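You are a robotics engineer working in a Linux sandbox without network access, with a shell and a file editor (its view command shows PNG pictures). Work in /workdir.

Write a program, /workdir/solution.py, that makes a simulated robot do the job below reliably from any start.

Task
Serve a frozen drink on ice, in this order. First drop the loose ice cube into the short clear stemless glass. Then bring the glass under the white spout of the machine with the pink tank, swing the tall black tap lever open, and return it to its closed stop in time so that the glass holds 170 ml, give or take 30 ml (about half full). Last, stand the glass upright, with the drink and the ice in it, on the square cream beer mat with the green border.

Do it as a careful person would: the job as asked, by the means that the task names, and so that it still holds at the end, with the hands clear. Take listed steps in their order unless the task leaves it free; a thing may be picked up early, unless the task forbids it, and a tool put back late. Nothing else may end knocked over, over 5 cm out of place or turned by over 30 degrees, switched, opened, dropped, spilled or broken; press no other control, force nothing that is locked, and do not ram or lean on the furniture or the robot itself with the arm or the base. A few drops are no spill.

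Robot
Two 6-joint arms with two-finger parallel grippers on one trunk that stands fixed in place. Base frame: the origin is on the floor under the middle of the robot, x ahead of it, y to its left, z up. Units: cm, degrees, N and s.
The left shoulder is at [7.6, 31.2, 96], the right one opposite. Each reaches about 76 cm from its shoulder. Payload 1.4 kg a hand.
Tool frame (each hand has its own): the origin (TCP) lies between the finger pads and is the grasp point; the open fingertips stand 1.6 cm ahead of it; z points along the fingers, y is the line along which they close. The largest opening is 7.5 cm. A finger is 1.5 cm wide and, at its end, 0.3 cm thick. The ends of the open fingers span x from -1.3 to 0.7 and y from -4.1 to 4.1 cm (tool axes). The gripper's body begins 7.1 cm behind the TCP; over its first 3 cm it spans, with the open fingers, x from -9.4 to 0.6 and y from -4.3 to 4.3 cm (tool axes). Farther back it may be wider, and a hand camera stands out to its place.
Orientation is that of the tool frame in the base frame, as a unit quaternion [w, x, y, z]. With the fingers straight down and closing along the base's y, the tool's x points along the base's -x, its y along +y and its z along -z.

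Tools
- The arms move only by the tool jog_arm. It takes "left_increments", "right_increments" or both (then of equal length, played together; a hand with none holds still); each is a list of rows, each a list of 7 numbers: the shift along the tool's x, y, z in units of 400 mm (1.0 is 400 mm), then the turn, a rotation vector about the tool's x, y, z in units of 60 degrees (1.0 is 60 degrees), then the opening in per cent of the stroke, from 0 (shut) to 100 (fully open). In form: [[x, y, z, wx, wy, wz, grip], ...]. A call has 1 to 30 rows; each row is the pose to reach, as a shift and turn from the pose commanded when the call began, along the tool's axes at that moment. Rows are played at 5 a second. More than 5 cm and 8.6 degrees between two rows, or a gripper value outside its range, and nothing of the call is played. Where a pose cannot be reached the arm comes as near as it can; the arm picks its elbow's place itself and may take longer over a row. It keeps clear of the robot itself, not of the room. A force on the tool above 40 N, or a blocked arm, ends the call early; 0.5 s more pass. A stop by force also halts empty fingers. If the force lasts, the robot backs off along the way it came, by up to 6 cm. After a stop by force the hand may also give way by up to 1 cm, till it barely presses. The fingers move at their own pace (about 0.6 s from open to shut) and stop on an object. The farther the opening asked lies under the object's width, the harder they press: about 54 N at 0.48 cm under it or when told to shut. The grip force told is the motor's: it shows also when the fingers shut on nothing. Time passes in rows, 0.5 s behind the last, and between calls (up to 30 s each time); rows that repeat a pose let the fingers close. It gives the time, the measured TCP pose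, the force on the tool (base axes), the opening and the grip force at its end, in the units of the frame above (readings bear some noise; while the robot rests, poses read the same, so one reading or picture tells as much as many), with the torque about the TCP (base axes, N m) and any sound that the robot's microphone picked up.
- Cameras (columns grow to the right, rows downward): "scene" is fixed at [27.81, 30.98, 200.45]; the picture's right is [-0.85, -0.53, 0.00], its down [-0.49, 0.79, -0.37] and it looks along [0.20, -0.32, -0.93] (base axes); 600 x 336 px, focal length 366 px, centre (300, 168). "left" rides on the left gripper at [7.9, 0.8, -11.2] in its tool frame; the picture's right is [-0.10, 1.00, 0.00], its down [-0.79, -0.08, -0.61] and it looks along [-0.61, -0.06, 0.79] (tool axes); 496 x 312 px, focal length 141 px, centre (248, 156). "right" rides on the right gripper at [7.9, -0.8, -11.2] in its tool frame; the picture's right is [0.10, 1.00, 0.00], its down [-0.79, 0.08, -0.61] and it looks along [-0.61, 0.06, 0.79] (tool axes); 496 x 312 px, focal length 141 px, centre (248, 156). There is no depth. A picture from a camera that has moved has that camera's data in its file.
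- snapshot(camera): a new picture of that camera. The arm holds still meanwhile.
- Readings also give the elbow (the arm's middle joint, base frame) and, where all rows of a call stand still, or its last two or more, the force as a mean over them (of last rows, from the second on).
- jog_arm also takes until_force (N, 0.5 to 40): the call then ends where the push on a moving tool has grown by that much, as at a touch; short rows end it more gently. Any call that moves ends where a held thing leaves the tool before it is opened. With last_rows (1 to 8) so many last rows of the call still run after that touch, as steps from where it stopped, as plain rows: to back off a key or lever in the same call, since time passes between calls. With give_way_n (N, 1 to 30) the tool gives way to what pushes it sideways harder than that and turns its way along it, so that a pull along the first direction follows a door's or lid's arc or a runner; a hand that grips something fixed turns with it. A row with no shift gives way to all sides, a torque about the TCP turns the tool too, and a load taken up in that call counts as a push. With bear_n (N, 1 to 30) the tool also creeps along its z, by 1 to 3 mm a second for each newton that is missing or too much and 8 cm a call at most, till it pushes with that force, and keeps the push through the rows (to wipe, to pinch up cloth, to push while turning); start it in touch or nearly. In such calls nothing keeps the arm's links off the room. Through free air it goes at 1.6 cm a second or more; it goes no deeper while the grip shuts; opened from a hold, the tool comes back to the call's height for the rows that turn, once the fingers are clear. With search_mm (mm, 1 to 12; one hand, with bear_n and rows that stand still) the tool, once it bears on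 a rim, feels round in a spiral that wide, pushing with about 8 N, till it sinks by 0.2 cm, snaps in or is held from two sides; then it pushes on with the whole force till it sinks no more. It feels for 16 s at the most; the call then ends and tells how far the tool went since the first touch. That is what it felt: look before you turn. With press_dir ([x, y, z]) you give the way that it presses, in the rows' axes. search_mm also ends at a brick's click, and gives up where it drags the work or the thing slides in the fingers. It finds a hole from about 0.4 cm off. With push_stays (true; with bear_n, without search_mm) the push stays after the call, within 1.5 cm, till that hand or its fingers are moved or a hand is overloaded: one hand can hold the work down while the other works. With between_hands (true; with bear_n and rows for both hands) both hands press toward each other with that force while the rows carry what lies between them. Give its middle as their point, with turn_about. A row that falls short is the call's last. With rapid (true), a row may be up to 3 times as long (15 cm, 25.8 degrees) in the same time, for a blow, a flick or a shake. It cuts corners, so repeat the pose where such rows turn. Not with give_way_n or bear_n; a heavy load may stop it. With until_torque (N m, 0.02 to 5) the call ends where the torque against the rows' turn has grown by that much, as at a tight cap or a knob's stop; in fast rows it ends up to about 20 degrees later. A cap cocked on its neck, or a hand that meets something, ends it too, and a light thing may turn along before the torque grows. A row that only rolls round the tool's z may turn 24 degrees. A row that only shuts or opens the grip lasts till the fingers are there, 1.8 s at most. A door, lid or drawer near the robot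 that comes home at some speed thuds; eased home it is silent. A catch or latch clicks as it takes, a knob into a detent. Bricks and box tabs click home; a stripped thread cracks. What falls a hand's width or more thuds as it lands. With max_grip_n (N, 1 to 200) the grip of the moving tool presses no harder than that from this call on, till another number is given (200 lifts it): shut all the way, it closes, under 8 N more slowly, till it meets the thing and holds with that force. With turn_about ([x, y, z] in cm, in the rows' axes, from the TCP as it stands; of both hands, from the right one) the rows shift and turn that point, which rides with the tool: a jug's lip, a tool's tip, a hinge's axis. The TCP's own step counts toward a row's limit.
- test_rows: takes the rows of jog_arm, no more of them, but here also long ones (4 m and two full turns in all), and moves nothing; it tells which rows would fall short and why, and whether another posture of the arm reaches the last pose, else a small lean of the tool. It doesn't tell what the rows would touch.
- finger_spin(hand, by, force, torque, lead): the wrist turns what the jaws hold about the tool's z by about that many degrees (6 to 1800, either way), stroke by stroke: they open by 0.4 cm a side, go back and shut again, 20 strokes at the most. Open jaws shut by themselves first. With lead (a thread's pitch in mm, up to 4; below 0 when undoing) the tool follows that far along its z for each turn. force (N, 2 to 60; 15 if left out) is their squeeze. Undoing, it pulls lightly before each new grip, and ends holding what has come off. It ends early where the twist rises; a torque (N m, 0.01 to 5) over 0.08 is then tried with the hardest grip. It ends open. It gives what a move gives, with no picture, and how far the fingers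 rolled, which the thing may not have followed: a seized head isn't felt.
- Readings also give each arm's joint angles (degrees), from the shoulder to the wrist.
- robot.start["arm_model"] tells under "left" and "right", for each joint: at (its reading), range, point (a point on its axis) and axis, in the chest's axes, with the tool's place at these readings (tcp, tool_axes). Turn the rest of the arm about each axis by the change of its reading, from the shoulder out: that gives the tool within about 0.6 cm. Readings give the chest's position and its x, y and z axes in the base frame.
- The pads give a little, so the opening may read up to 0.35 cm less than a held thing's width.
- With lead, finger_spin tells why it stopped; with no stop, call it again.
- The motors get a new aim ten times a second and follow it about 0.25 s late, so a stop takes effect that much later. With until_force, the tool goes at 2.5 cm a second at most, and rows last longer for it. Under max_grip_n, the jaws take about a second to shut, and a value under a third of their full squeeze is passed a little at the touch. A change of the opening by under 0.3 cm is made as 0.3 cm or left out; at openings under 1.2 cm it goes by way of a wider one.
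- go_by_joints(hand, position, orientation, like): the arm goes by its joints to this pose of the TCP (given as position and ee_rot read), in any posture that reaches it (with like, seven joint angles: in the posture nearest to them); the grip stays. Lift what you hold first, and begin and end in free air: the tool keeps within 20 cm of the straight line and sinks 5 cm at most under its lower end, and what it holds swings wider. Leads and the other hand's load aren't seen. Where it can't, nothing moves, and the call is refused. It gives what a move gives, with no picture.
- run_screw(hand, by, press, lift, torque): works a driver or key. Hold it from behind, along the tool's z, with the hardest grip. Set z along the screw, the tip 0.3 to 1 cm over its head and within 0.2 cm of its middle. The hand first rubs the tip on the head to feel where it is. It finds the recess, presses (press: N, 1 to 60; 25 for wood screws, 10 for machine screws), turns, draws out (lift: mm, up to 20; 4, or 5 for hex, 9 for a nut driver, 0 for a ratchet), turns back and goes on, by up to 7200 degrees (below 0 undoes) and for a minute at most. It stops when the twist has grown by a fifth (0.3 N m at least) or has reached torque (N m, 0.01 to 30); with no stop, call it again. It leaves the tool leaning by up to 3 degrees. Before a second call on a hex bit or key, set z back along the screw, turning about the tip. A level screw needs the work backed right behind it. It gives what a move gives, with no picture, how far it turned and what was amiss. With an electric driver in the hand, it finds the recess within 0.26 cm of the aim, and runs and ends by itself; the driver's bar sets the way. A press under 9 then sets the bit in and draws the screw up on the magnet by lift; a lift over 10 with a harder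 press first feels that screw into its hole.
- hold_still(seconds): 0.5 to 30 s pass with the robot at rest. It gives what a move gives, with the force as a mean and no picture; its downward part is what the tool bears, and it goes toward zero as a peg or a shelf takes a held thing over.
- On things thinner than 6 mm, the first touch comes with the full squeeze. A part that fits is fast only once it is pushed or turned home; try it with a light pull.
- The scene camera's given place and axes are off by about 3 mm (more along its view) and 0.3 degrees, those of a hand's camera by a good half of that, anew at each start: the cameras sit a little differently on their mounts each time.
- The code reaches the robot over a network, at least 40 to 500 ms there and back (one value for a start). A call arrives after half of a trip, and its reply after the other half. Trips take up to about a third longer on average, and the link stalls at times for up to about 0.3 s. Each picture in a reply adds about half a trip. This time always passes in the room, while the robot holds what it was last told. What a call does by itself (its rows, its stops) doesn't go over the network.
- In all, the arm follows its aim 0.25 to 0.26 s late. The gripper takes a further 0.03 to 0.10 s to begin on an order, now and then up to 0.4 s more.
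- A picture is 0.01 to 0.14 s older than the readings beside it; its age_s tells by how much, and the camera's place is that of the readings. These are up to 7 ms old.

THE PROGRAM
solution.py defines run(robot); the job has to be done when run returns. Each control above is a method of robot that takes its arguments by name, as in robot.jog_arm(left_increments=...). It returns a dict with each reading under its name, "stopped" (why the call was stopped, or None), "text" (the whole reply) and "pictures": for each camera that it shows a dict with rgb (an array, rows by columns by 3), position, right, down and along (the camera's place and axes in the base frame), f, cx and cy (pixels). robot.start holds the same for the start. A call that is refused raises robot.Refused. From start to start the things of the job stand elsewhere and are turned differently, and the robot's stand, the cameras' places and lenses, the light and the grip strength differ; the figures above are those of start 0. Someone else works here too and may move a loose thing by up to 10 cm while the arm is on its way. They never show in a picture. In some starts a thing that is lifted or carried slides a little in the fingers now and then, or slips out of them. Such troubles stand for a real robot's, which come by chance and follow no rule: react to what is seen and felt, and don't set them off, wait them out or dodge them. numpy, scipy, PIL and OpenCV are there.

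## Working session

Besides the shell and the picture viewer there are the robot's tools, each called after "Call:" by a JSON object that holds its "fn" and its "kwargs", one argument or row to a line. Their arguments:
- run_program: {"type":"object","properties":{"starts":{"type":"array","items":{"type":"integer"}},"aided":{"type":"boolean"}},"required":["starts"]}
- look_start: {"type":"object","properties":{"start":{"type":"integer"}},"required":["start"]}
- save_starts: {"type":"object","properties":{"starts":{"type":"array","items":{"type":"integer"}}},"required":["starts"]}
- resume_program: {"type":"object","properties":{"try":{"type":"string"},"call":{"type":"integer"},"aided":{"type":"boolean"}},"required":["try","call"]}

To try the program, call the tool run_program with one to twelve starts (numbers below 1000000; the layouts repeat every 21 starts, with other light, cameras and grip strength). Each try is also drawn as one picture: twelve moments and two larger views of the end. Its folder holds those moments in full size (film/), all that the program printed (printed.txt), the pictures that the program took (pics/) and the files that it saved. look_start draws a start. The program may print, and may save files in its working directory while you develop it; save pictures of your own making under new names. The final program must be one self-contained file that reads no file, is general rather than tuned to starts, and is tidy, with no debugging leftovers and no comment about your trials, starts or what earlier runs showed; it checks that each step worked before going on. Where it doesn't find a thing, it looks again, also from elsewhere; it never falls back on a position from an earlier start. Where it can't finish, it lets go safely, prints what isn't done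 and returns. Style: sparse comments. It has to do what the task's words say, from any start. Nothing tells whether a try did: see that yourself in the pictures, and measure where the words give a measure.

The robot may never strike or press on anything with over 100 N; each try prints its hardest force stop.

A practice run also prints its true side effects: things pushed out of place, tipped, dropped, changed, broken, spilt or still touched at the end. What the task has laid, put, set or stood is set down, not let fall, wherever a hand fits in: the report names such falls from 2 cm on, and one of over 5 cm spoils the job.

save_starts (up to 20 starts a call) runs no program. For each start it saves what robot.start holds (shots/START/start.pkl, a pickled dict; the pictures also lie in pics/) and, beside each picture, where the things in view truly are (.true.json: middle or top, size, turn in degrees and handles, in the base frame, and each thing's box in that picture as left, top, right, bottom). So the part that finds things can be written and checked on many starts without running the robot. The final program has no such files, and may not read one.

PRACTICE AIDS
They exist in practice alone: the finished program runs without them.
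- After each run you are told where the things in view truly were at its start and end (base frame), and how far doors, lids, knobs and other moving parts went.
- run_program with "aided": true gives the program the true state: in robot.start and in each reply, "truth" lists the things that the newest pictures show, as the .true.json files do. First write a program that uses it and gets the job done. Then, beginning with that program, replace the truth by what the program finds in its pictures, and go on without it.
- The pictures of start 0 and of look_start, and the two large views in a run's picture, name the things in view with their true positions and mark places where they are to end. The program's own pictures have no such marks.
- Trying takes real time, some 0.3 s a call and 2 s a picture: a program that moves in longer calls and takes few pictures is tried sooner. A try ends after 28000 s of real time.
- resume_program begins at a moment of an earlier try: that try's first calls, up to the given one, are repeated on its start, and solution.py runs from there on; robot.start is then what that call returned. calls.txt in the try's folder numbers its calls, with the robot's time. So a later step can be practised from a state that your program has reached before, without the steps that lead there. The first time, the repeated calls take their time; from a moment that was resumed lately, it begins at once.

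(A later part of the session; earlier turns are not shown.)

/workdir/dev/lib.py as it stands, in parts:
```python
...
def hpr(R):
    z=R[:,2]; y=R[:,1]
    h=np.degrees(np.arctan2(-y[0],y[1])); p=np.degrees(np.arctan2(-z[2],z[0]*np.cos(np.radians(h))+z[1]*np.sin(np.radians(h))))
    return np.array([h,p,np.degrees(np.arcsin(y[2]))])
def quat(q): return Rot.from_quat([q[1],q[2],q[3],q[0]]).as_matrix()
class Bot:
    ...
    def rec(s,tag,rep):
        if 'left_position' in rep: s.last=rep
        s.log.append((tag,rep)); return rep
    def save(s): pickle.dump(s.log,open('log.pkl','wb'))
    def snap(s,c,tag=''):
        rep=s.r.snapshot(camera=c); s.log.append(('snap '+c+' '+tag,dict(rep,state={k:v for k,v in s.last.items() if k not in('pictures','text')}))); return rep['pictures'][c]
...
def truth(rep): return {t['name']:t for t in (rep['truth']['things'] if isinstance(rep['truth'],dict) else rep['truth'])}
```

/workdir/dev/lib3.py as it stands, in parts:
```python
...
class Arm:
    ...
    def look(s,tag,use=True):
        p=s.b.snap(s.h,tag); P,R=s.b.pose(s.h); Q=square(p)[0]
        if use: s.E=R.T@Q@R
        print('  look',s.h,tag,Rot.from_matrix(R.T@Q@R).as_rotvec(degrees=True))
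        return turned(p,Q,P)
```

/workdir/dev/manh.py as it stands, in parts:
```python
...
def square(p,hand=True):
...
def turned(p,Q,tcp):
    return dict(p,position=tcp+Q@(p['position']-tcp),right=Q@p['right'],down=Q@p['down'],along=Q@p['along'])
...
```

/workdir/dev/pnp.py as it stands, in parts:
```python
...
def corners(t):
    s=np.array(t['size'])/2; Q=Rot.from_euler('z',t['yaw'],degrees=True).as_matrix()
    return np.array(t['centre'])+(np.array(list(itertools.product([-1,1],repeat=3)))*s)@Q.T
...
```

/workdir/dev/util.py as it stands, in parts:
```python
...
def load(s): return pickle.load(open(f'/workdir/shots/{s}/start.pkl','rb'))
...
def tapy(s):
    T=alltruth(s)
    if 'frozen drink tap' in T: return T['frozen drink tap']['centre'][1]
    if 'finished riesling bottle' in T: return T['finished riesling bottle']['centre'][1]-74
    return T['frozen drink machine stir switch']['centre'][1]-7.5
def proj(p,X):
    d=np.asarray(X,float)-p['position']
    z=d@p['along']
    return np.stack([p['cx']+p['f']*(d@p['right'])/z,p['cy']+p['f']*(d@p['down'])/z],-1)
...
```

```bash
cd /workdir; cat dev/manh.py dev/gl.py dev/sheet.py
```

```text
from util import *
from lib import *
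def segments(rgb,hand=True):
    g=np.sqrt(rgb.astype(np.float32).mean(2)); g=np.clip(g/np.percentile(g,98)*240,0,255).astype(np.uint8)
    g=cv2.resize(g,None,fx=2,fy=2,interpolation=cv2.INTER_CUBIC)
    s=cv2.createLineSegmentDetector(cv2.LSD_REFINE_STD,0.6,0.6,1.0).detect(g)[0].reshape(-1,2,2)
    s=(s+0.5)/2
    L=np.linalg.norm(s[:,0]-s[:,1],axis=1); m=s.mean(1)
    keep=L>12
    if hand: keep&=~((abs(m[:,0]-248)<118)&(m[:,1]>130+np.maximum(0,abs(m[:,0]-248)-55)))
    return s[keep],L[keep]
def square(p,hand=True):
    s,L=segments(p['rgb'],hand)
    A=np.stack([p['right'],p['down'],p['along']])
    d=np.concatenate([(s-[p['cx'],p['cy']])/p['f'],np.ones((len(s),2,1))],2)@A
    n=np.cross(d[:,0],d[:,1]); n/=np.linalg.norm(n,axis=1)[:,None]
    g=np.arange(-9,9.1,1.0); G=np.stack(np.meshgrid(g,g,g),-1).reshape(-1,3)
    Q=Rot.from_rotvec(G,degrees=True).as_matrix()
    e=np.abs(np.einsum('qij,nj->qni',Q,n)).min(2)
    sc=(np.exp(-0.5*(e/0.014)**2)*L).sum(1)
    Q=Q[np.argmax(sc*np.exp(-0.5*(np.linalg.norm(G,axis=1)/14)**2))]
    for sig in [0.02,0.015,0.01,0.01,0.007,0.007,0.007]:
        m=n@Q.T; k=np.abs(m).argmin(1); r=m[np.arange(len(m)),k]
        J=np.cross(m,np.eye(3)[k]); w=L*np.minimum(L,60)/(1+(r/sig)**2)**2
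        H=J.T@(J*w[:,None])
        Q=Rot.from_rotvec(-np.linalg.solve(H+np.eye(3),J.T@(w*r))).as_matrix()@Q
    return Q,np.linalg.eigvalsh(H),(s,k,abs(r)<0.012)
def turned(p,Q,tcp):
    return dict(p,position=tcp+Q@(p['position']-tcp),right=Q@p['right'],down=Q@p['down'],along=Q@p['along'])
if __name__=='__main__':
  import sys
  from sheet import sheet
  from pnp import corners
  ims=[]; T=truth(pickle.load(open(sys.argv[1],'rb'))[0][1])
  for tag,rep in pickle.load(open(sys.argv[1],'rb')):
    if tag.startswith('snap'):
        h=tag.split()[1]; st=rep['state']; p=rep['pictures'][h]
        Q,ev,(s,k,ok)=square(p,h!='scene')
        if h=='scene': print('scene',Rot.from_matrix(Q).as_rotvec(degrees=True)); continue
        R=quat(st[h+'_ee_rot']); w=Rot.from_matrix(Q).as_rotvec(degrees=True)
        print(tag,st[h+'_position'],hpr(R),w,'tool',R.T@w,ev.round(),st[h+'_joint angles'])
        q=turned(p,Q,np.array(st[h+'_position']))
        im=cv2.resize(p['rgb'][...,::-1],None,fx=2,fy=2,interpolation=cv2.INTER_CUBIC)
        for a,kk,o in zip(s,k,ok):
            if o and 0: cv2.line(im,tuple((a[0]*2).astype(int)),tuple((a[1]*2).astype(int)),[(0,0,255),(0,255,0),(255,0,0)][kk],1)
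        ty=T['frozen drink tap']['centre'][1]
        pts=[corners(T[n]) for n in ('ice cube','beer mat')]+[np.array([[58.5,ty+a,z] for a in(-1.6,1.6) for z in(120.5,132)]+[[62,ty+a,111] for a in(-1.8,1.8)]+[[56,ty+a,93.5] for a in(-9,9)]+[[46,y,90] for y in range(-40,60,5)])]
        X=np.vstack(pts); X=X[(X-q['position'])@q['along']>1]
        for u in proj(q,X): cv2.circle(im,tuple((u*2).astype(int)),2,(0,0,255),-1)
        ims.append(im[::-1,::-1].copy())
  sheet([ims[i] for i in (0,1,6,8,10,12)],'../out/a.png',2,0.8)
from util import *
from lib import *
from manh import square,turned
from scipy.interpolate import PchipInterpolator as PI
PROF=PI([0,0.6,1.5,2.5,3.5,5,6.5,8,9.2],[2.05,2.55,3.17,3.56,3.78,3.77,3.54,3.25,3.08])
def field(rgb,sig=0.9,bright=0.7,k=2.0):
    g=np.sqrt(rgb.astype(np.float32).mean(2)+4)
    g=cv2.GaussianBlur(g,(0,0),sig)
    xx=cv2.Sobel(g,-1,2,0,ksize=3); yy=cv2.Sobel(g,-1,0,2,ksize=3); xy=cv2.Sobel(g,-1,1,1,ksize=3)
    A=(xx-yy)+2j*xy; T=xx+yy; m=np.abs(A)
    noise=np.percentile(m,30)
    s=np.clip(T/(m+1e-6),-1,1); s=np.where(s>0,s,s*bright)
    return (A*s/(m+k*noise)).astype(np.complex64)
def outline(C,bases):
    z=np.r_[np.linspace(0.15,1.5,6),np.linspace(1.9,9.0,20)]; r=PROF(z); dr=PROF(z,1)
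    d=C-bases; D=np.hypot(d[:,0],d[:,1])[:,None]; a=np.arctan2(d[:,1],d[:,0])[:,None]
    cs=(r-dr*(z-d[:,2:]))/D; ok=abs(cs)<1; ph=np.arccos(np.clip(cs,-1,1))
    t=np.linspace(0,2*np.pi,36,endpoint=False)
    P=[];N=[];W=[]
    for s in(1,-1):
        c,sn=np.cos(a+s*ph),np.sin(a+s*ph)
        P.append(np.stack([r*c,r*sn,z+0*c],-1)); N.append(np.stack([c,sn,-dr+0*c],-1))
        W.append(ok*np.minimum(np.linalg.norm(np.gradient(P[-1],axis=1),axis=2),1.5))
    for rr,zz,w in((3.08,9.15,0.35),(2.05,0.35,0.1)):
        p=np.stack([rr*np.cos(t),rr*np.sin(t),zz+0*t],-1); tg=np.stack([-np.sin(t),np.cos(t),0*t],-1)
        P.append(np.broadcast_to(p,(len(d),36,3))); N.append(np.cross(p-d[:,None],tg)); W.append(np.full((len(d),36),w))
    return np.concatenate(P,1)+bases[:,None],np.concatenate(N,1),np.concatenate(W,1)
def sample(F,uv):
    u=(uv-0.5).astype(np.float32)
    o=cv2.remap(np.dstack([F.real,F.imag]),u[...,0],u[...,1],cv2.INTER_LINEAR)
    return o[...,0]+1j*o[...,1]
def gscore(p,F,bases):
    out=[]
    for i in range(0,len(bases),4000):
        P,N,W=outline(p['position'],bases[i:i+4000])
        n=N@p['right']+1j*(N@p['down']); n=n*n/(abs(n)**2+1e-9)
        out.append(((sample(F,proj(p,P))*n.conj()).real*W).sum(1)/W.sum(1))
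    return np.concatenate(out)
def grid(*ax): return np.stack(np.meshgrid(*ax,indexing='ij'),-1).reshape(-1,len(ax))
if __name__=='__main__':
    import time,sys
    G=grid(np.arange(47,76,0.3),np.arange(-30,45,0.3),[90.0])
    res=[]
    for s in range(40):
        p=load(s)['pictures']['scene']; Q=square(p,False)[0]; p=turned(p,Q,p['position'])
        g=np.array(alltruth(s)['juice glass']['centre']); t0=time.time()
        o=[]
        for kw in [dict(),dict(bright=0.0),dict(sig=0.7,bright=.3),dict(sig=1.2,bright=.3)]:
            sc=gscore(p,field(p['rgb'],**kw),G); near=np.hypot(*(G[:,:2]-g[:2]).T)<2.5
            o.append((round(sc[near].max(),2),round(sc[~near].max(),2)))
        print(s,p['position'].round(),Rot.from_matrix(Q).as_rotvec(degrees=True),G[near][sc[near].argmax()][:2]-g[:2],np.array(o).ravel(),round(time.time()-t0,1),flush=True)
import sys,cv2,glob,numpy as np
def sheet(files,out,cols=3,k=1.0):
    ims=[]
    for f in files:
        im=cv2.imread(f) if isinstance(f,str) else f
        if isinstance(f,str):
            if 'scene' not in f and 'film' not in f: im=im[::-1,::-1].copy()
        im=cv2.resize(im,None,fx=k,fy=k,interpolation=cv2.INTER_CUBIC)
        if isinstance(f,str): cv2.putText(im,f.split('/')[-1][:-4],(5,18),0,0.55,(0,255,255),2)
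        ims.append(im)
    H=max(i.shape[0] for i in ims); W=max(i.shape[1] for i in ims)
    ims=[cv2.copyMakeBorder(i,0,H-i.shape[0],0,W-i.shape[1],0) for i in ims]
    while len(ims)%cols: ims.append(np.zeros_like(ims[0]))
    cv2.imwrite(out,np.vstack([np.hstack(ims[i:i+cols]) for i in range(0,len(ims),cols)]))
if __name__=='__main__':
    sheet(sys.argv[4:],sys.argv[1],int(sys.argv[2]),float(sys.argv[3]))
```

```bash
cd /workdir; ls runs/009_start42 runs/009_start42/pics; python3 dev/sheet.py out/a.png 3 1.0 runs/009_start42/pics/0{0[1-9],1,2,3,4}*.png 2>&1 | tail -1
```

```text
runs/009_start42:
calls.txt
film
film.png
log.pkl
pics
printed.txt
solution.py

runs/009_start42/pics:
000_left.json
000_left.png
000_right.json
000_right.png
000_scene.json
000_scene.png
004_left.json
004_left.png
005_right.json
005_right.png
006_scene.json
006_scene.png
008_right.json
008_right.png
011_right.json
011_right.png
015_left.json
015_left.png
017_left.json
017_left.png
021_left.json
021_left.png
025_right.json
025_right.png
028_right.json
028_right.png
TypeError: 'NoneType' object is not subscriptable
```

View /workdir/start0/pics/000_scene.png

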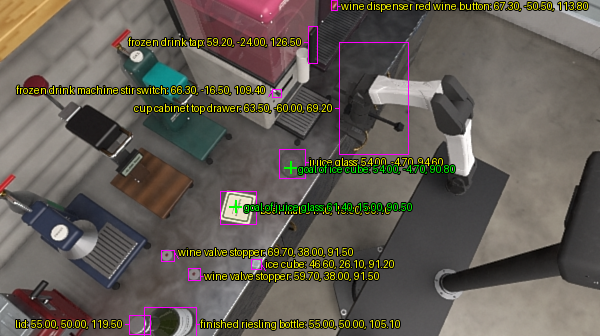

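```bash
cd /workdir; D=runs/009_start42/pics; python3 dev/sheet.py out/a.png 3 1.2 $D/004_left.png $D/005_right.png $D/006_scene.png $D/008_right.png $D/011_right.png $D/015_left.png $D/017_left.png $D/021_left.png $D/025_right.png $D/028_right.png
```

```text
(no output)
```

View /workdir/out/a.png

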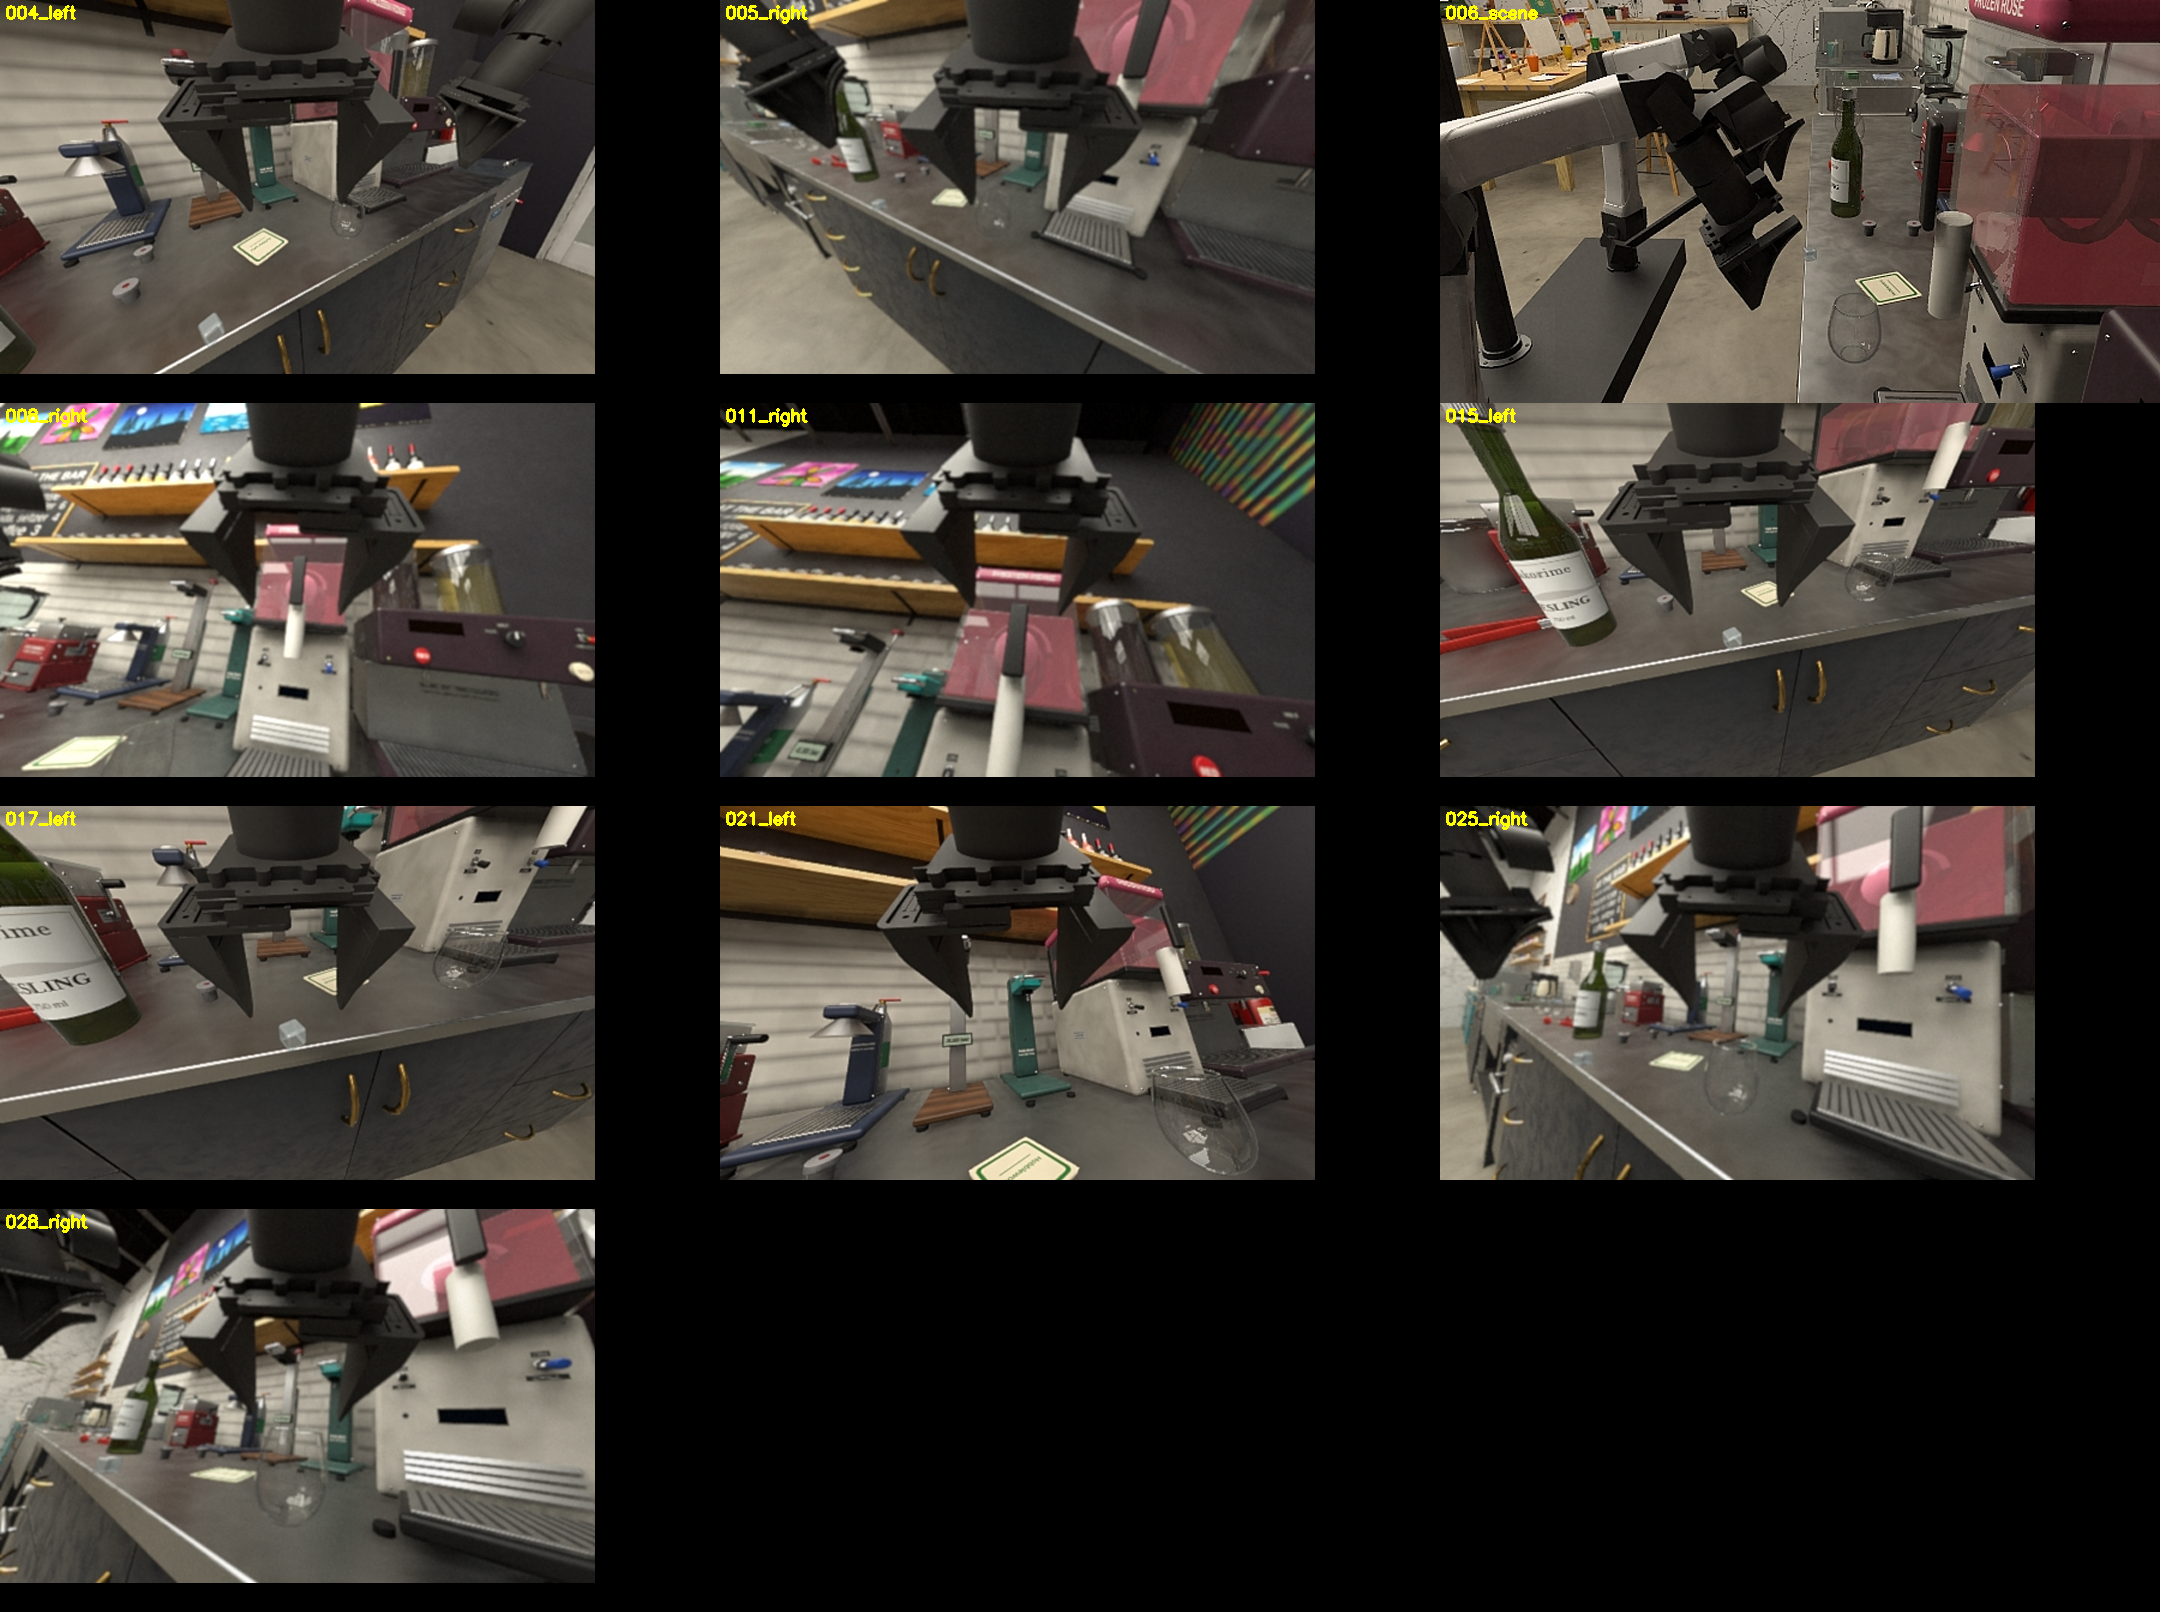

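```bash
cd /workdir; cat > dev/data.py <<'E'
import pickle,glob,numpy as np
from lib import *
def snaps(run):
    log=pickle.load(open(run+'/log.pkl','rb')); out=[]; T=truth(log[0][1])
    for tag,rep in log:
        if 'truth' in rep: T=dict(T,**truth(rep))
        if tag.startswith('snap'):
            w=tag.split(); out.append(dict(cam=w[1],tag=w[2] if len(w)>2 else '',pic=rep['pictures'][w[1]],st=rep['state'],T=T))
    return out
RUNS=sorted(glob.glob('/workdir/runs/009_start*'))
E
cd dev; cat > /tmp/t.py <<'E'
import sys; sys.path.insert(0,'/workdir/dev')
from data import *
from manh import square
np.set_printoptions(precision=1)
for r in RUNS:
    S=snaps(r); print(r[-2:],end=' ')
    for h in('left','right'):
        print(h[0],end=' ')
        for s in S:
            if s['cam']==h:
                R=quat(s['st'][h+'_ee_rot']); Q=square(s['pic'])[0]
                print(','.join('%.1f'%v for v in Rot.from_matrix(R.T@Q@R).as_rotvec(degrees=True)),end=' | ')
    print()
    prev=None
    for s in S:
        c={k:np.array(s['T'][k]['centre']) for k in('ice cube','juice glass','beer mat')}
        if prev:
            for k in c:
                if np.linalg.norm(c[k]-prev[k])>1: print('   moved',k,prev[k],c[k],'seen at',s['cam'],s['tag'],s['st']['left_position'],s['st']['right_position'])
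        prev=c
print(S[0]['T']['juice glass'],S[0]['T']['beer mat'],S[0]['T']['ice cube'],S[0]['T']['frozen drink tap'])
E
python3 /tmp/t.py; cat > /tmp/t.py <<'E'
import sys; sys.path.insert(0,'/workdir/dev')
from util import *
import json
for s in range(21):
    ty=tapy(s); L={}
    for ss in (s,s+21):
      if ss<40:
        for c in ['scene','left','right']:
            for t in json.load(open(f'/workdir/shots/{ss}/pics/000_{c}.true.json'))['things']:
                if t['name'] in('ice cube','juice glass','beer mat','wine valve stopper'): L.setdefault(t['name'],set()).add((round(t['centre'][0]),round(t['centre'][1])))
    print(s,ty,{k[:5]:sorted(v) for k,v in sorted(L.items())})
E
python3 /tmp/t.py
```

```text
42 l 0.9,-4.1,1.9 | 1.2,-4.3,2.1 | 1.2,-4.1,2.1 | 1.1,-4.0,2.2 | r 0.9,0.9,-0.4 | 0.5,0.6,-0.4 | 0.7,0.6,-0.5 | 0.8,0.9,-0.7 | 0.7,1.0,-0.7 | 
43 l 0.3,2.2,-1.0 | 0.8,2.3,-0.5 | 0.4,2.5,-1.0 | 0.2,2.5,-0.5 | r 2.1,4.0,0.5 | 1.4,4.1,0.9 | 1.5,4.0,2.0 | 1.7,4.2,0.7 | 1.7,4.3,0.7 | 
   moved ice cube [64.6 20.6 91.2] [70.6 21.6 91.2] seen at left ice2 [61.39, 20.9, 96.53] [36.12, -30.09, 108.36]
   moved ice cube [70.6 21.6 91.2] [72.3 21.8 91.2] seen at left mat [51.06, 7.94, 105.94] [36.14, -30.06, 108.32]
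44 l 0.4,-2.1,-1.6 | 0.5,-2.1,-1.5 | 0.6,-2.0,-1.4 | 0.6,-2.0,-1.2 | r 0.5,1.7,1.0 | 0.0,1.7,0.9 | -0.1,1.6,0.9 | 0.4,2.0,0.7 | 0.2,2.0,0.6 | 
45 l 0.9,1.8,0.1 | 0.9,2.1,0.4 | 0.8,2.0,0.3 | 0.7,2.2,0.8 | r 0.5,0.4,1.4 | 0.1,0.3,1.4 | 0.2,0.3,1.0 | 0.4,0.6,1.0 | 0.4,0.7,1.0 | 
46 l 0.8,-2.3,0.1 | 0.6,-2.4,-0.1 | 0.6,-1.9,-0.1 | 0.8,-1.9,0.3 | r 0.9,1.9,-2.9 | 0.8,1.4,-3.0 | 0.8,1.2,-4.0 | 1.4,2.2,-3.6 | 1.0,2.1,-3.7 | 
47 l 1.0,-4.1,1.9 | 1.3,-4.0,1.8 | 1.9,-8.8,2.2 | 1.1,-0.0,2.1 | r -0.9,-2.3,0.6 | -1.1,-2.4,0.4 | -0.9,-2.3,0.7 | -0.8,-2.0,0.1 | -1.0,-2.1,0.1 | 
   moved juice glass [65.2 -4.3 94.6] [55.2 -4.9 94.6] seen at right glass2 [33.67, 27.47, 106.26] [58.7, -7.06, 101.85]
48 l 0.8,-1.1,1.3 | 1.0,-1.1,1.4 | 0.9,-1.0,1.4 | 1.0,-0.9,1.8 | r 1.9,-1.1,-1.0 | 1.3,-1.1,-1.0 | 1.1,-1.2,-0.6 | 1.7,-0.7,-1.2 | 1.4,-0.9,-1.4 | 
49 l -0.2,-5.5,-0.1 | -0.1,-5.7,0.1 | -0.1,-5.5,0.1 | -0.0,-5.4,0.1 | r 2.0,-1.8,3.5 | 1.4,-1.9,3.7 | 1.5,-1.7,4.3 | 1.7,-1.4,3.4 | 1.5,-1.5,3.4 | 
50 l 0.9,0.4,-1.8 | 1.0,0.3,-1.7 | 1.1,0.4,-1.7 | 1.0,0.4,-1.4 | r 0.1,1.0,4.8 | -0.3,1.1,4.6 | -0.2,1.0,4.2 | 0.0,1.3,4.5 | -0.0,1.3,4.4 | 
51 l -1.8,-2.3,4.0 | -1.6,-2.2,4.3 | -1.1,-2.2,5.4 | -1.5,-2.4,4.1 | r 1.7,0.6,2.4 | 1.2,0.7,2.7 | 1.3,0.8,2.6 | 1.4,1.0,2.6 | 1.5,1.1,2.7 | 
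52 l 0.0,4.1,1.0 | 0.2,4.1,1.0 | 0.1,4.1,1.1 | 0.4,4.2,1.1 | r 0.6,1.5,2.8 | 0.1,1.3,2.6 | 0.2,1.3,1.8 | 0.5,1.8,2.4 | 0.3,1.9,2.5 | 
   moved ice cube [50.  19.  91.2] [57.5 18.2 91.2] seen at left ice2 [47.63, 19.69, 96.86] [36.15, -29.9, 108.28]
53 l -1.7,1.2,1.0 | -1.7,1.1,1.3 | -1.8,1.3,1.3 | -1.5,1.3,1.0 | r -1.1,-1.5,1.2 | -1.1,-1.5,1.0 | -0.9,-1.5,1.1 | -1.0,-1.4,0.8 | -1.0,-1.4,0.7 | 
   moved juice glass [53.7 -5.8 94.6] [60.5 -7.9 94.6] seen at right glass2 [33.9, 27.51, 105.94] [47.31, -8.93, 101.61]
{'name': 'juice glass', 'centre': [53.7, -5.8, 94.6], 'size': [8.2, 8.2, 9.2], 'yaw': -101.0, 'tilt': 0, 'foot_top_z': [90.0, 99.2]} {'name': 'beer mat', 'centre': [60.8, 13.9, 90.1], 'size': [9.4, 9.4, 0.2], 'yaw': 79.0, 'tilt': 0, 'foot_top_z': [90.0, 90.2]} {'name': 'ice cube', 'centre': [52.1, 19.2, 91.2], 'size': [2.4, 2.4, 2.4], 'yaw': 132.0, 'tilt': 0, 'foot_top_z': [90.0, 92.4]} {'name': 'frozen drink tap', 'centre': [59.2, -24.0, 126.5], 'handles': [[59.2, -24.0, 129.5]], 'moves': 'turns', 'axis': [0.0, -1.0, 0.0], 'pivot': [59.5, -24.0, 121.0], 'now': -0.0, 'shut_open': [0.0, 35.0]}
0 -24.0 {'beer ': [(61, 15)], 'ice c': [(47, 26)], 'juice': [(54, -5)], 'wine ': [(60, 38), (70, 38)]}
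1 -34.0 {'beer ': [(60, 3)], 'ice c': [(65, 21)], 'juice': [(69, -12)], 'wine ': [(62, 28), (72, 28)]}
2 -29.0 {'beer ': [(61, 14)], 'ice c': [(51, 15)], 'juice': [(50, -4)], 'wine ': [(48, 33)]}
3 -19.0 {'beer ': [(65, 1)], 'ice c': [(48, 16)], 'juice': [(50, 4)], 'wine ': [(56, 37), (66, 37)]}
4 -19.0 {'beer ': [(69, 18)], 'ice c': [(63, 27)], 'juice': [(55, 16)], 'wine ': [(60, 43), (70, 43)]}
5 -24.0 {'beer ': [(58, 22)], 'ice c': [(63, 31)], 'juice': [(65, -4)], 'wine ': [(56, 41), (66, 41)]}
6 -29.0 {'beer ': [(68, 11)], 'ice c': [(54, 11)], 'juice': [(55, 3)], 'wine ': [(56, 28), (66, 28)]}
7 -24.0 {'beer ': [(67, 18)], 'ice c': [(50, 21)], 'juice': [(54, 2)], 'wine ': [(57, 38)]}
8 -24.0 {'beer ': [(59, 23)], 'ice c': [(49, 21)], 'juice': [(58, -1)], 'wine ': [(53, 38), (63, 38)]}
9 -19.0 {'beer ': [(58, 14)], 'ice c': [(58, 38)], 'juice': [(56, 0)], 'wine ': [(56, 47), (66, 47)]}
10 -19.0 {'beer ': [(69, 26)], 'ice c': [(50, 19)], 'juice': [(53, 8)], 'wine ': [(50, 43), (60, 43)]}
11 -24.0 {'beer ': [(61, 14)], 'ice c': [(52, 19)], 'juice': [(54, -6)], 'wine ': [(51, 38), (61, 38)]}
12 -24.0 {'beer ': [(59, 16)], 'ice c': [(50, 25)], 'juice': [(57, 1)], 'wine ': [(48, 38), (58, 38)]}
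13 -24.0 {'beer ': [(64, 12)], 'ice c': [(52, 10)], 'juice': [(54, -7)], 'wine ': [(54, 38), (64, 38)]}
14 -29.0 {'beer ': [(54, 9)], 'ice c': [(51, 24)], 'juice': [(56, -8)], 'wine ': [(50, 33)]}
15 -29.0 {'beer ': [(64, 9)], 'ice c': [(58, 25)], 'juice': [(60, -10)], 'wine ': [(55, 33), (65, 33)]}
16 -29.0 {'beer ': [(59, 11)], 'ice c': [(57, 25)], 'juice': [(49, -16)], 'wine ': [(51, 33), (61, 33)]}
17 -29.0 {'beer ': [(52, 3)], 'ice c': [(58, 19)], 'juice': [(58, -11)], 'wine ': [(61, 33)]}
18 -29.0 {'beer ': [(65, 8)], 'ice c': [(57, 17)], 'juice': [(69, -6)], 'wine ': [(66, 33), (76, 33)]}
19 -19.0 {'beer ': [(61, 20)], 'ice c': [(47, 30)], 'juice': [(58, 2)], 'wine ': [(56, 39), (66, 39)]}
20 -19.0 {'beer ': [(65, 10)], 'ice c': [(65, 27)], 'juice': [(52, 7)], 'wine ': [(56, 38), (66, 38)]}
```

```bash
cd /workdir/dev; cat >> data.py <<'E'
from manh import square,turned
import os
def corrected():
    f='/workdir/out/corr.pkl'
    if os.path.exists(f): return pickle.load(open(f,'rb'))
    D={}
    for r in RUNS:
        S=snaps(r)
        for h in('left','right'):
            Es=[]
            for s in S:
                if s['cam']==h:
                    R=quat(s['st'][h+'_ee_rot']); Es.append(Rot.from_matrix(R.T@square(s['pic'])[0]@R).as_rotvec(degrees=True))
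            m=np.median(Es,0) if h=='right' else np.median(Es[:3],0); i=0
            for s in S:
                if s['cam']==h:
                    R=quat(s['st'][h+'_ee_rot']); e=Es[i] if np.abs(Es[i]-m).max()<0.7 else m; i+=1
                    s['v']=turned(s['pic'],R@Rot.from_rotvec(e,degrees=True).as_matrix()@R.T,np.array(s['st'][h+'_position']))
        for s in S:
            if s['cam']=='scene': s['v']=turned(s['pic'],square(s['pic'],False)[0],s['pic']['position'])
        D[int(r[-2:])]={s['cam'][0]+s['tag']:s for s in S}
    pickle.dump(D,open(f,'wb')); return D
E
cat > /tmp/t.py <<'E'
import sys; sys.path.insert(0,'/workdir/dev')
from data import *
from util import *
D=corrected(); cols=[]
for k,S in D.items():
    col=[]
    for tag,half in(('ssurvey',14),('rsurvey',14),('lsurvey',22),('lice1',22),('lice2',30)):
        s=S[tag]; u=proj(s['v'],s['T']['ice cube']['centre'])-0.5
        c=cv2.getRectSubPix(s['v']['rgb'],(2*half,2*half),tuple(u))[::-1,::-1,::-1]
        c=cv2.resize(c,(160,160),interpolation=cv2.INTER_CUBIC); cv2.circle(c,(80,80),1,(0,0,255),-1); col.append(c)
    cols.append(np.vstack(col))
cv2.imwrite('/workdir/out/a.png',np.hstack(cols))
E
python3 /tmp/t.py
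```

```text
(no output)
```

View /workdir/out/a.png

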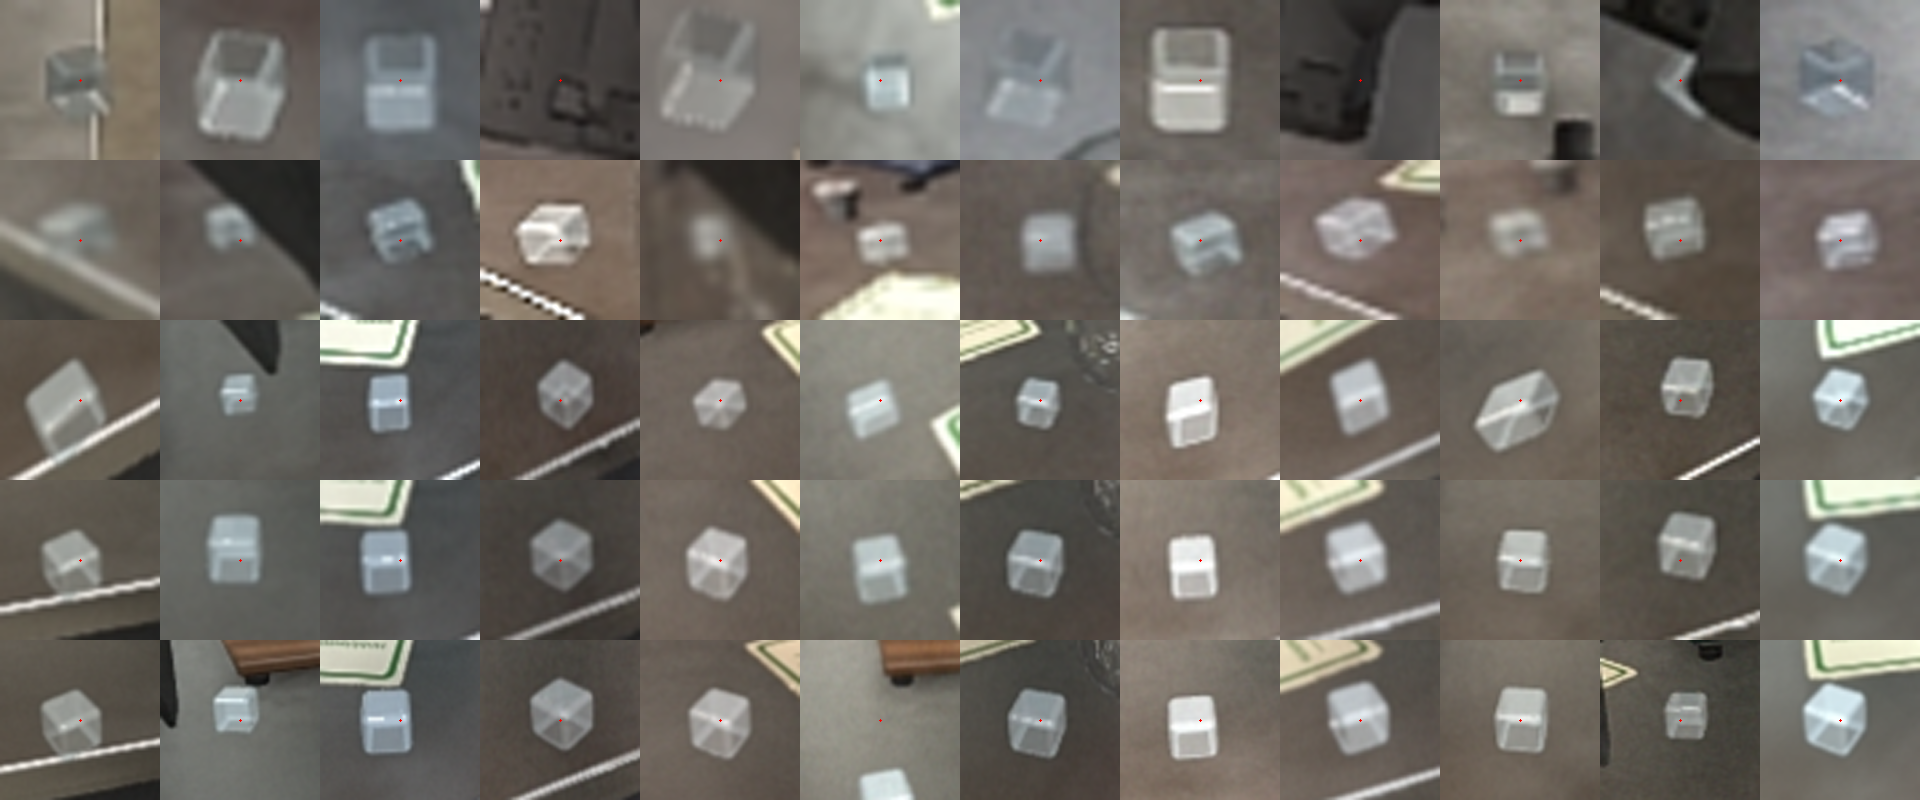

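```bash
cd /workdir; sed -n 1,40p runs/009_start47/printed.txt | cut -c1-220 | tail -22; python3 - <<'E'
import pickle,sys
sys.path.insert(0,'dev')
from lib import *
log=pickle.load(open('runs/009_start47/log.pkl','rb'))
for i,(tag,rep) in enumerate(log[12:22]):
    if tag.startswith('snap'):
        p=rep['pictures']['left']; print(tag,np.array(p['position']),np.array(p['along']),[k for k in p if k not in('rgb',)],p.get('age_s'))
    else: print(tag,rep['clock'],rep['left_position'],hpr(quat(rep['left_ee_rot'])),rep['left_contact_force'],rep['left_joint angles'],rep['stopped'])
E
python3 dev/sheet.py out/a.png 3 1.2 runs/009_start47/pics/01[4-9]_left.png runs/009_start47/pics/02*_left.png
```

```text
right [ 39.29 -16.63 110.07] [21.52 61.83  0.07] delta [-0.09 -0.12  0.07] [-0.48 -0.17  0.07] w 7.5
  look left survey [ 1.05 -4.09  1.91]
  look right survey [-0.87 -2.26  0.56]
right [ 39.84 -26.88 117.9 ] [ 4.39 22.71 -0.85] delta [-0.03  0.16 -0.1 ] [-0.01  0.46 -0.02] w 7.5
  look right machine [-1.06 -2.4   0.35]
right [ 46.76 -24.22 125.6 ] [-1.21  3.08 -0.28] delta [-0.24 -0.22 -0.4 ] [-0.16  0.68  0.1 ] w 7.5
  look right lever [-0.88 -2.32  0.75]
right [ 36.17 -29.99 108.58] [-0.09 45.95 -0.83] delta [0.17 0.01 0.58] [-0.02 -1.37  0.32] w 7.5
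pitch 60
left [ 54.58  31.12 102.93] [ 3.31 62.93  0.03] delta [-0.12 -0.08  0.73] [-0.28 -1.17 -0.  ] w 7.5
  look left ice1 [ 1.3  -3.99  1.84]
left [59.58 31.23 96.41] [ 3.31 65.15  0.09] delta [-0.62 -0.11 -0.12] [-0.34  1.16 -0.19] w 7.5
  look left ice2 [ 1.92 -8.76  2.25]
STOP None ["left hand out of reach, approached as far as the arm can: row 3 (row 3: the arm can't take that pose from this posture; short by 1.9 cm and 1.0 degrees)"]
left [58.6  31.2  98.46] [ 3.56 65.15  0.16] delta [0. 0. 0.] [0. 0. 0.] w 7.5
left [ 47.07  23.94 105.47] [-5.36 34.3  -1.06] delta [-0.54  0.08 -0.63] [0.28 1.52 0.  ] w 7.5
  look left mat [ 1.12 -0.04  2.09]
left [ 33.68  27.42 106.22] [-2.56 61.63  0.17] delta [-0.21 -0.14  0.22] [ 0.08 -0.42  0.17] w 7.5
right [ 54.6   -8.8  105.87] [23.06 35.77 -1.06] delta [-0.51 -0.12 -0.13] [-0.1   0.46  0.05] w 7.5
  look right glass1 [-0.84 -2.05  0.12]
right [ 58.7   -7.06 101.85] [22.98 24.51 -0.52] delta [-0.08  0.03  0.85] [ 0.23 -0.53 -0.07] w 7.5
  look right glass2 [-0.96 -2.06  0.06]
snap left ice1 [ 42.41  31.25 109.31] [ 0.9  -0.01 -0.43] ['position', 'right', 'down', 'along', 'f', 'cx', 'cy', 'age_s'] 0.032
jog left 23.3 [59.58, 31.23, 96.41] [ 3.31 65.15  0.09] [-3.1, -0.3, -1.4] [-1.2, 58.3, 0.0, 21.6, 75.3, 91.0, 1.9] None
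snap left ice2 [ 47.74  31.38 103.12] [ 0.89 -0.01 -0.46] ['position', 'right', 'down', 'along', 'f', 'cx', 'cy', 'age_s'] 0.053
jog left 24.8 [58.6, 31.2, 98.46] [ 3.56 65.15  0.16] [4.6, 0.1, 0.8] [-1.1, 56.9, 0.0, 19.2, 79.0, 91.1, 2.1] None
jog left 28.8 [47.07, 23.94, 105.47] [-5.36 34.3  -1.06] [-0.3, -0.6, -0.9] [9.1, -6.7, 0.0, 109.4, 21.6, 92.6, 3.0] None
snap left mat [ 33.35  26.08 105.03] [ 0.99 -0.15  0.05] ['position', 'right', 'down', 'along', 'f', 'cx', 'cy', 'age_s'] 0.022
jog left 31.8 [33.68, 27.42, 106.22] [-2.56 61.63  0.17] [-2.4, -0.5, -3.0] [5.9, -12.5, 0.0, 98.6, 65.7, 91.7, 2.8] None
jog right 36.0 [33.69, 27.43, 106.24] [-2.56 61.63  0.17] [-1.2, -0.5, -2.0] [5.9, -12.5, 0.0, 98.6, 65.7, 91.7, 2.9] NoneTraceback (most recent call last):
  File "<stdin>", line 7, in <module>
KeyError: 'left'
```

View /workdir/out/a.png

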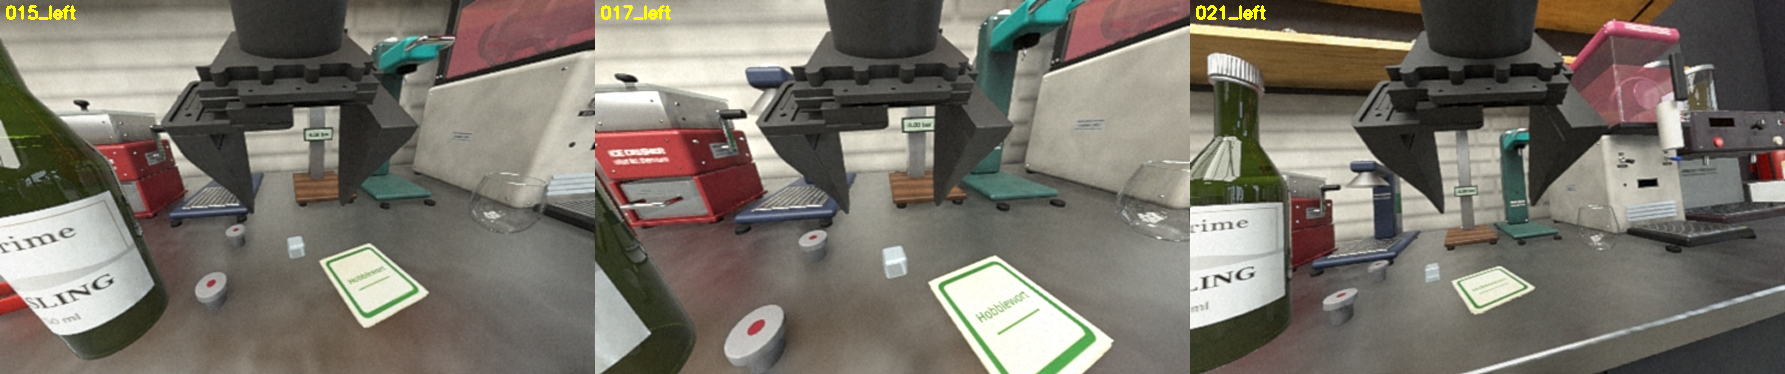

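```bash
cd /workdir/dev; cat > /tmp/t.py <<'E'
import sys; sys.path.insert(0,'/workdir/dev')
from data import *
from util import *
from pnp import corners
from scipy.optimize import least_squares
S={s['cam'][0]+s['tag']:s for s in snaps('/workdir/runs/009_start47')}
obs={'lice1':dict(ice=(296,246),st1=(211,283),st2=(235,231),mat=[(320,260),(370,243),(429,293),(364,326)]),
 'lice2':dict(ice=(895-595,262),st1=(757-595,328),st2=(813-595,238),mat=[(929-595,281),(998-595,256),(1112-595,341)]),
 'lmat':dict(ice=(1432-1190,272),st1=(1339-1190,296),st2=(1379-1190,265),mat=[(1452-1190,281),(1502-1190,266),(1534-1190,289),(1477-1190,314)])}
for k,o in obs.items():
    s=S[k]; p=s['pic']; T=s['T']
    C=corners(T['beer mat']); C=C[C[:,2]>=C[:,2].mean()][:4]
    X=[T['ice cube']['centre'],[56,41,92.9],[66,41,92.9]]; U=[o['ice'],o['st1'],o['st2']]
    U=np.array([496,312])-np.array(U+o['mat'])/1.2
    tcp=np.array(s['st']['left_position']); R=quat(s['st']['left_ee_rot'])
    def res(x,full=False):
        q=turned(p,R@Rot.from_rotvec(x[:3],degrees=True).as_matrix()@R.T,tcp); q['position']=q['position']+x[3:]
        r=(proj(q,X)-U[:3]).ravel(); c=proj(q,C)
        return np.r_[r,np.concatenate([c[np.linalg.norm(c-u,axis=1).argmin()]-u for u in U[3:]])]
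    best=min((least_squares(res,[1,e,2,0,0,0]) for e in(-12,-8,-4,0)),key=lambda r:r.cost)
    print(k,best.x,best.cost,T['ice cube']['centre'],T['beer mat']['centre'])
E
python3 /tmp/t.py; cat ../runs/009_start47/calls.txt | cut -c1-150 | sed -n 12,24p
```

```text
lice1 [ 2.08 -5.02  2.31 -0.46  0.1   0.53] 3.804270612181158 [62.7, 31.4, 91.2] [57.5, 22.4, 90.1]
lice2 [ 3.3  -8.75  2.26  0.93  0.39  3.68] 6.22531189502047 [62.7, 31.4, 91.2] [57.5, 22.4, 90.1]
lmat [ 2.09 -0.26  2.6  -1.71  0.31 -1.64] 8.717782009138785 [62.7, 31.4, 91.2] [57.5, 22.4, 90.1]
12 21.5 s snapshot
13 23.3 s jog_arm
14 23.4 s snapshot
15 24.8 s jog_arm
16 28.8 s jog_arm
17 28.9 s snapshot
18 31.8 s jog_arm
19 36.0 s jog_arm
20 36.1 s snapshot
21 37.9 s jog_arm
22 38.0 s snapshot
```

View /workdir/runs/009_start47/film.png

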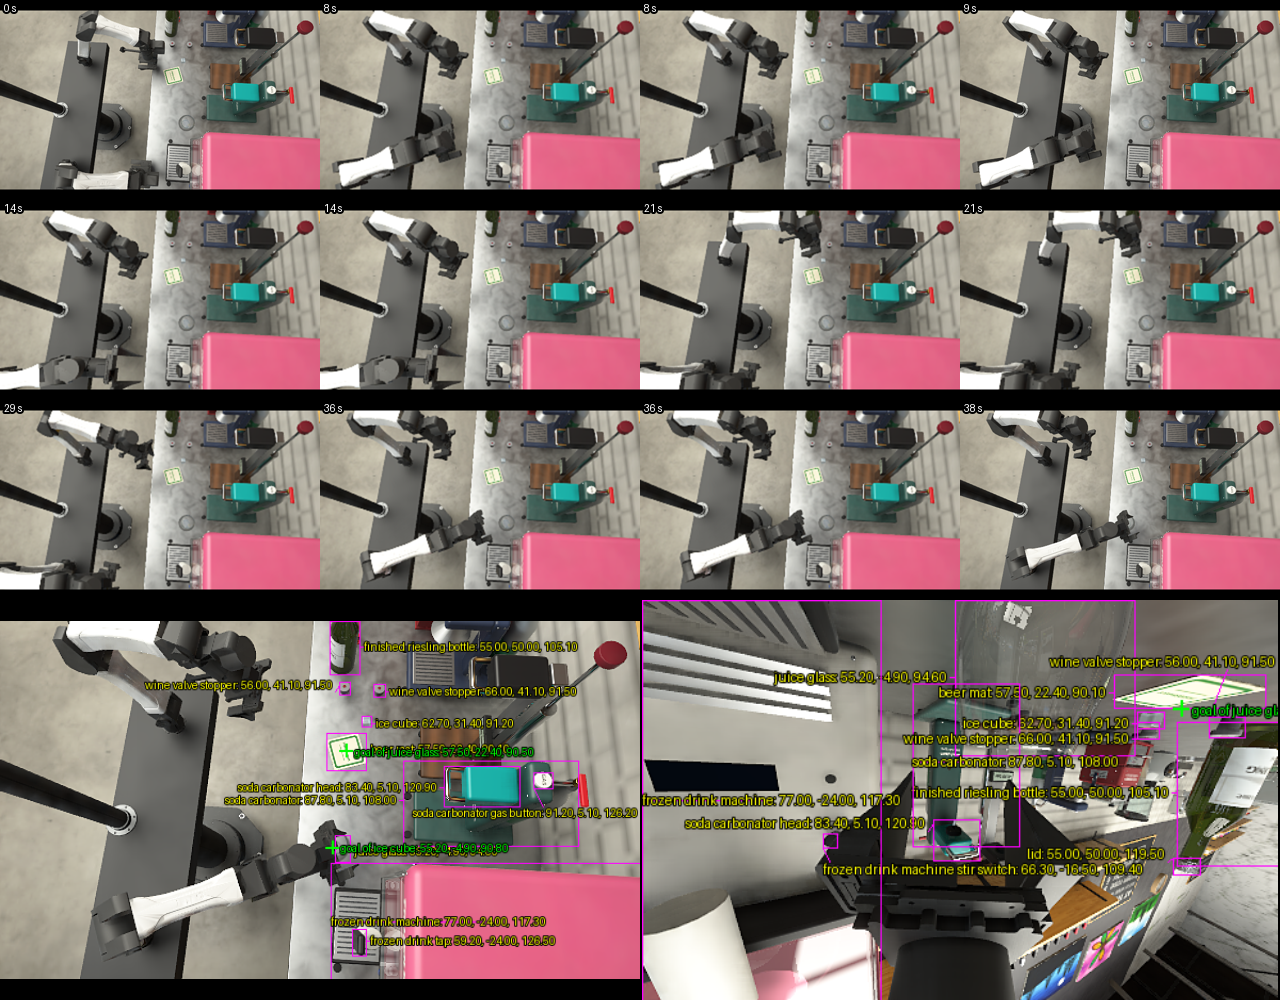

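```bash
cd /workdir; cp solution.py dev/collect.py; cat > solution.py <<'E'
import sys; sys.path.insert(0,'/workdir/dev')
from lib3 import *
def run(robot):
    b=Bot(robot); L=Arm(b,'left')
    try:
        for i in range(3): L.look('a',use=False)
        b.snap('scene','a')
        for i in range(3):
            r=b.rec('hold',robot.hold_still(seconds=0.5+i)); print(r['left_position'],r['left_joint angles']); L.look('b',use=False)
        b.snap('scene','b')
    finally: b.save()
E
```

```text
(no output)
```

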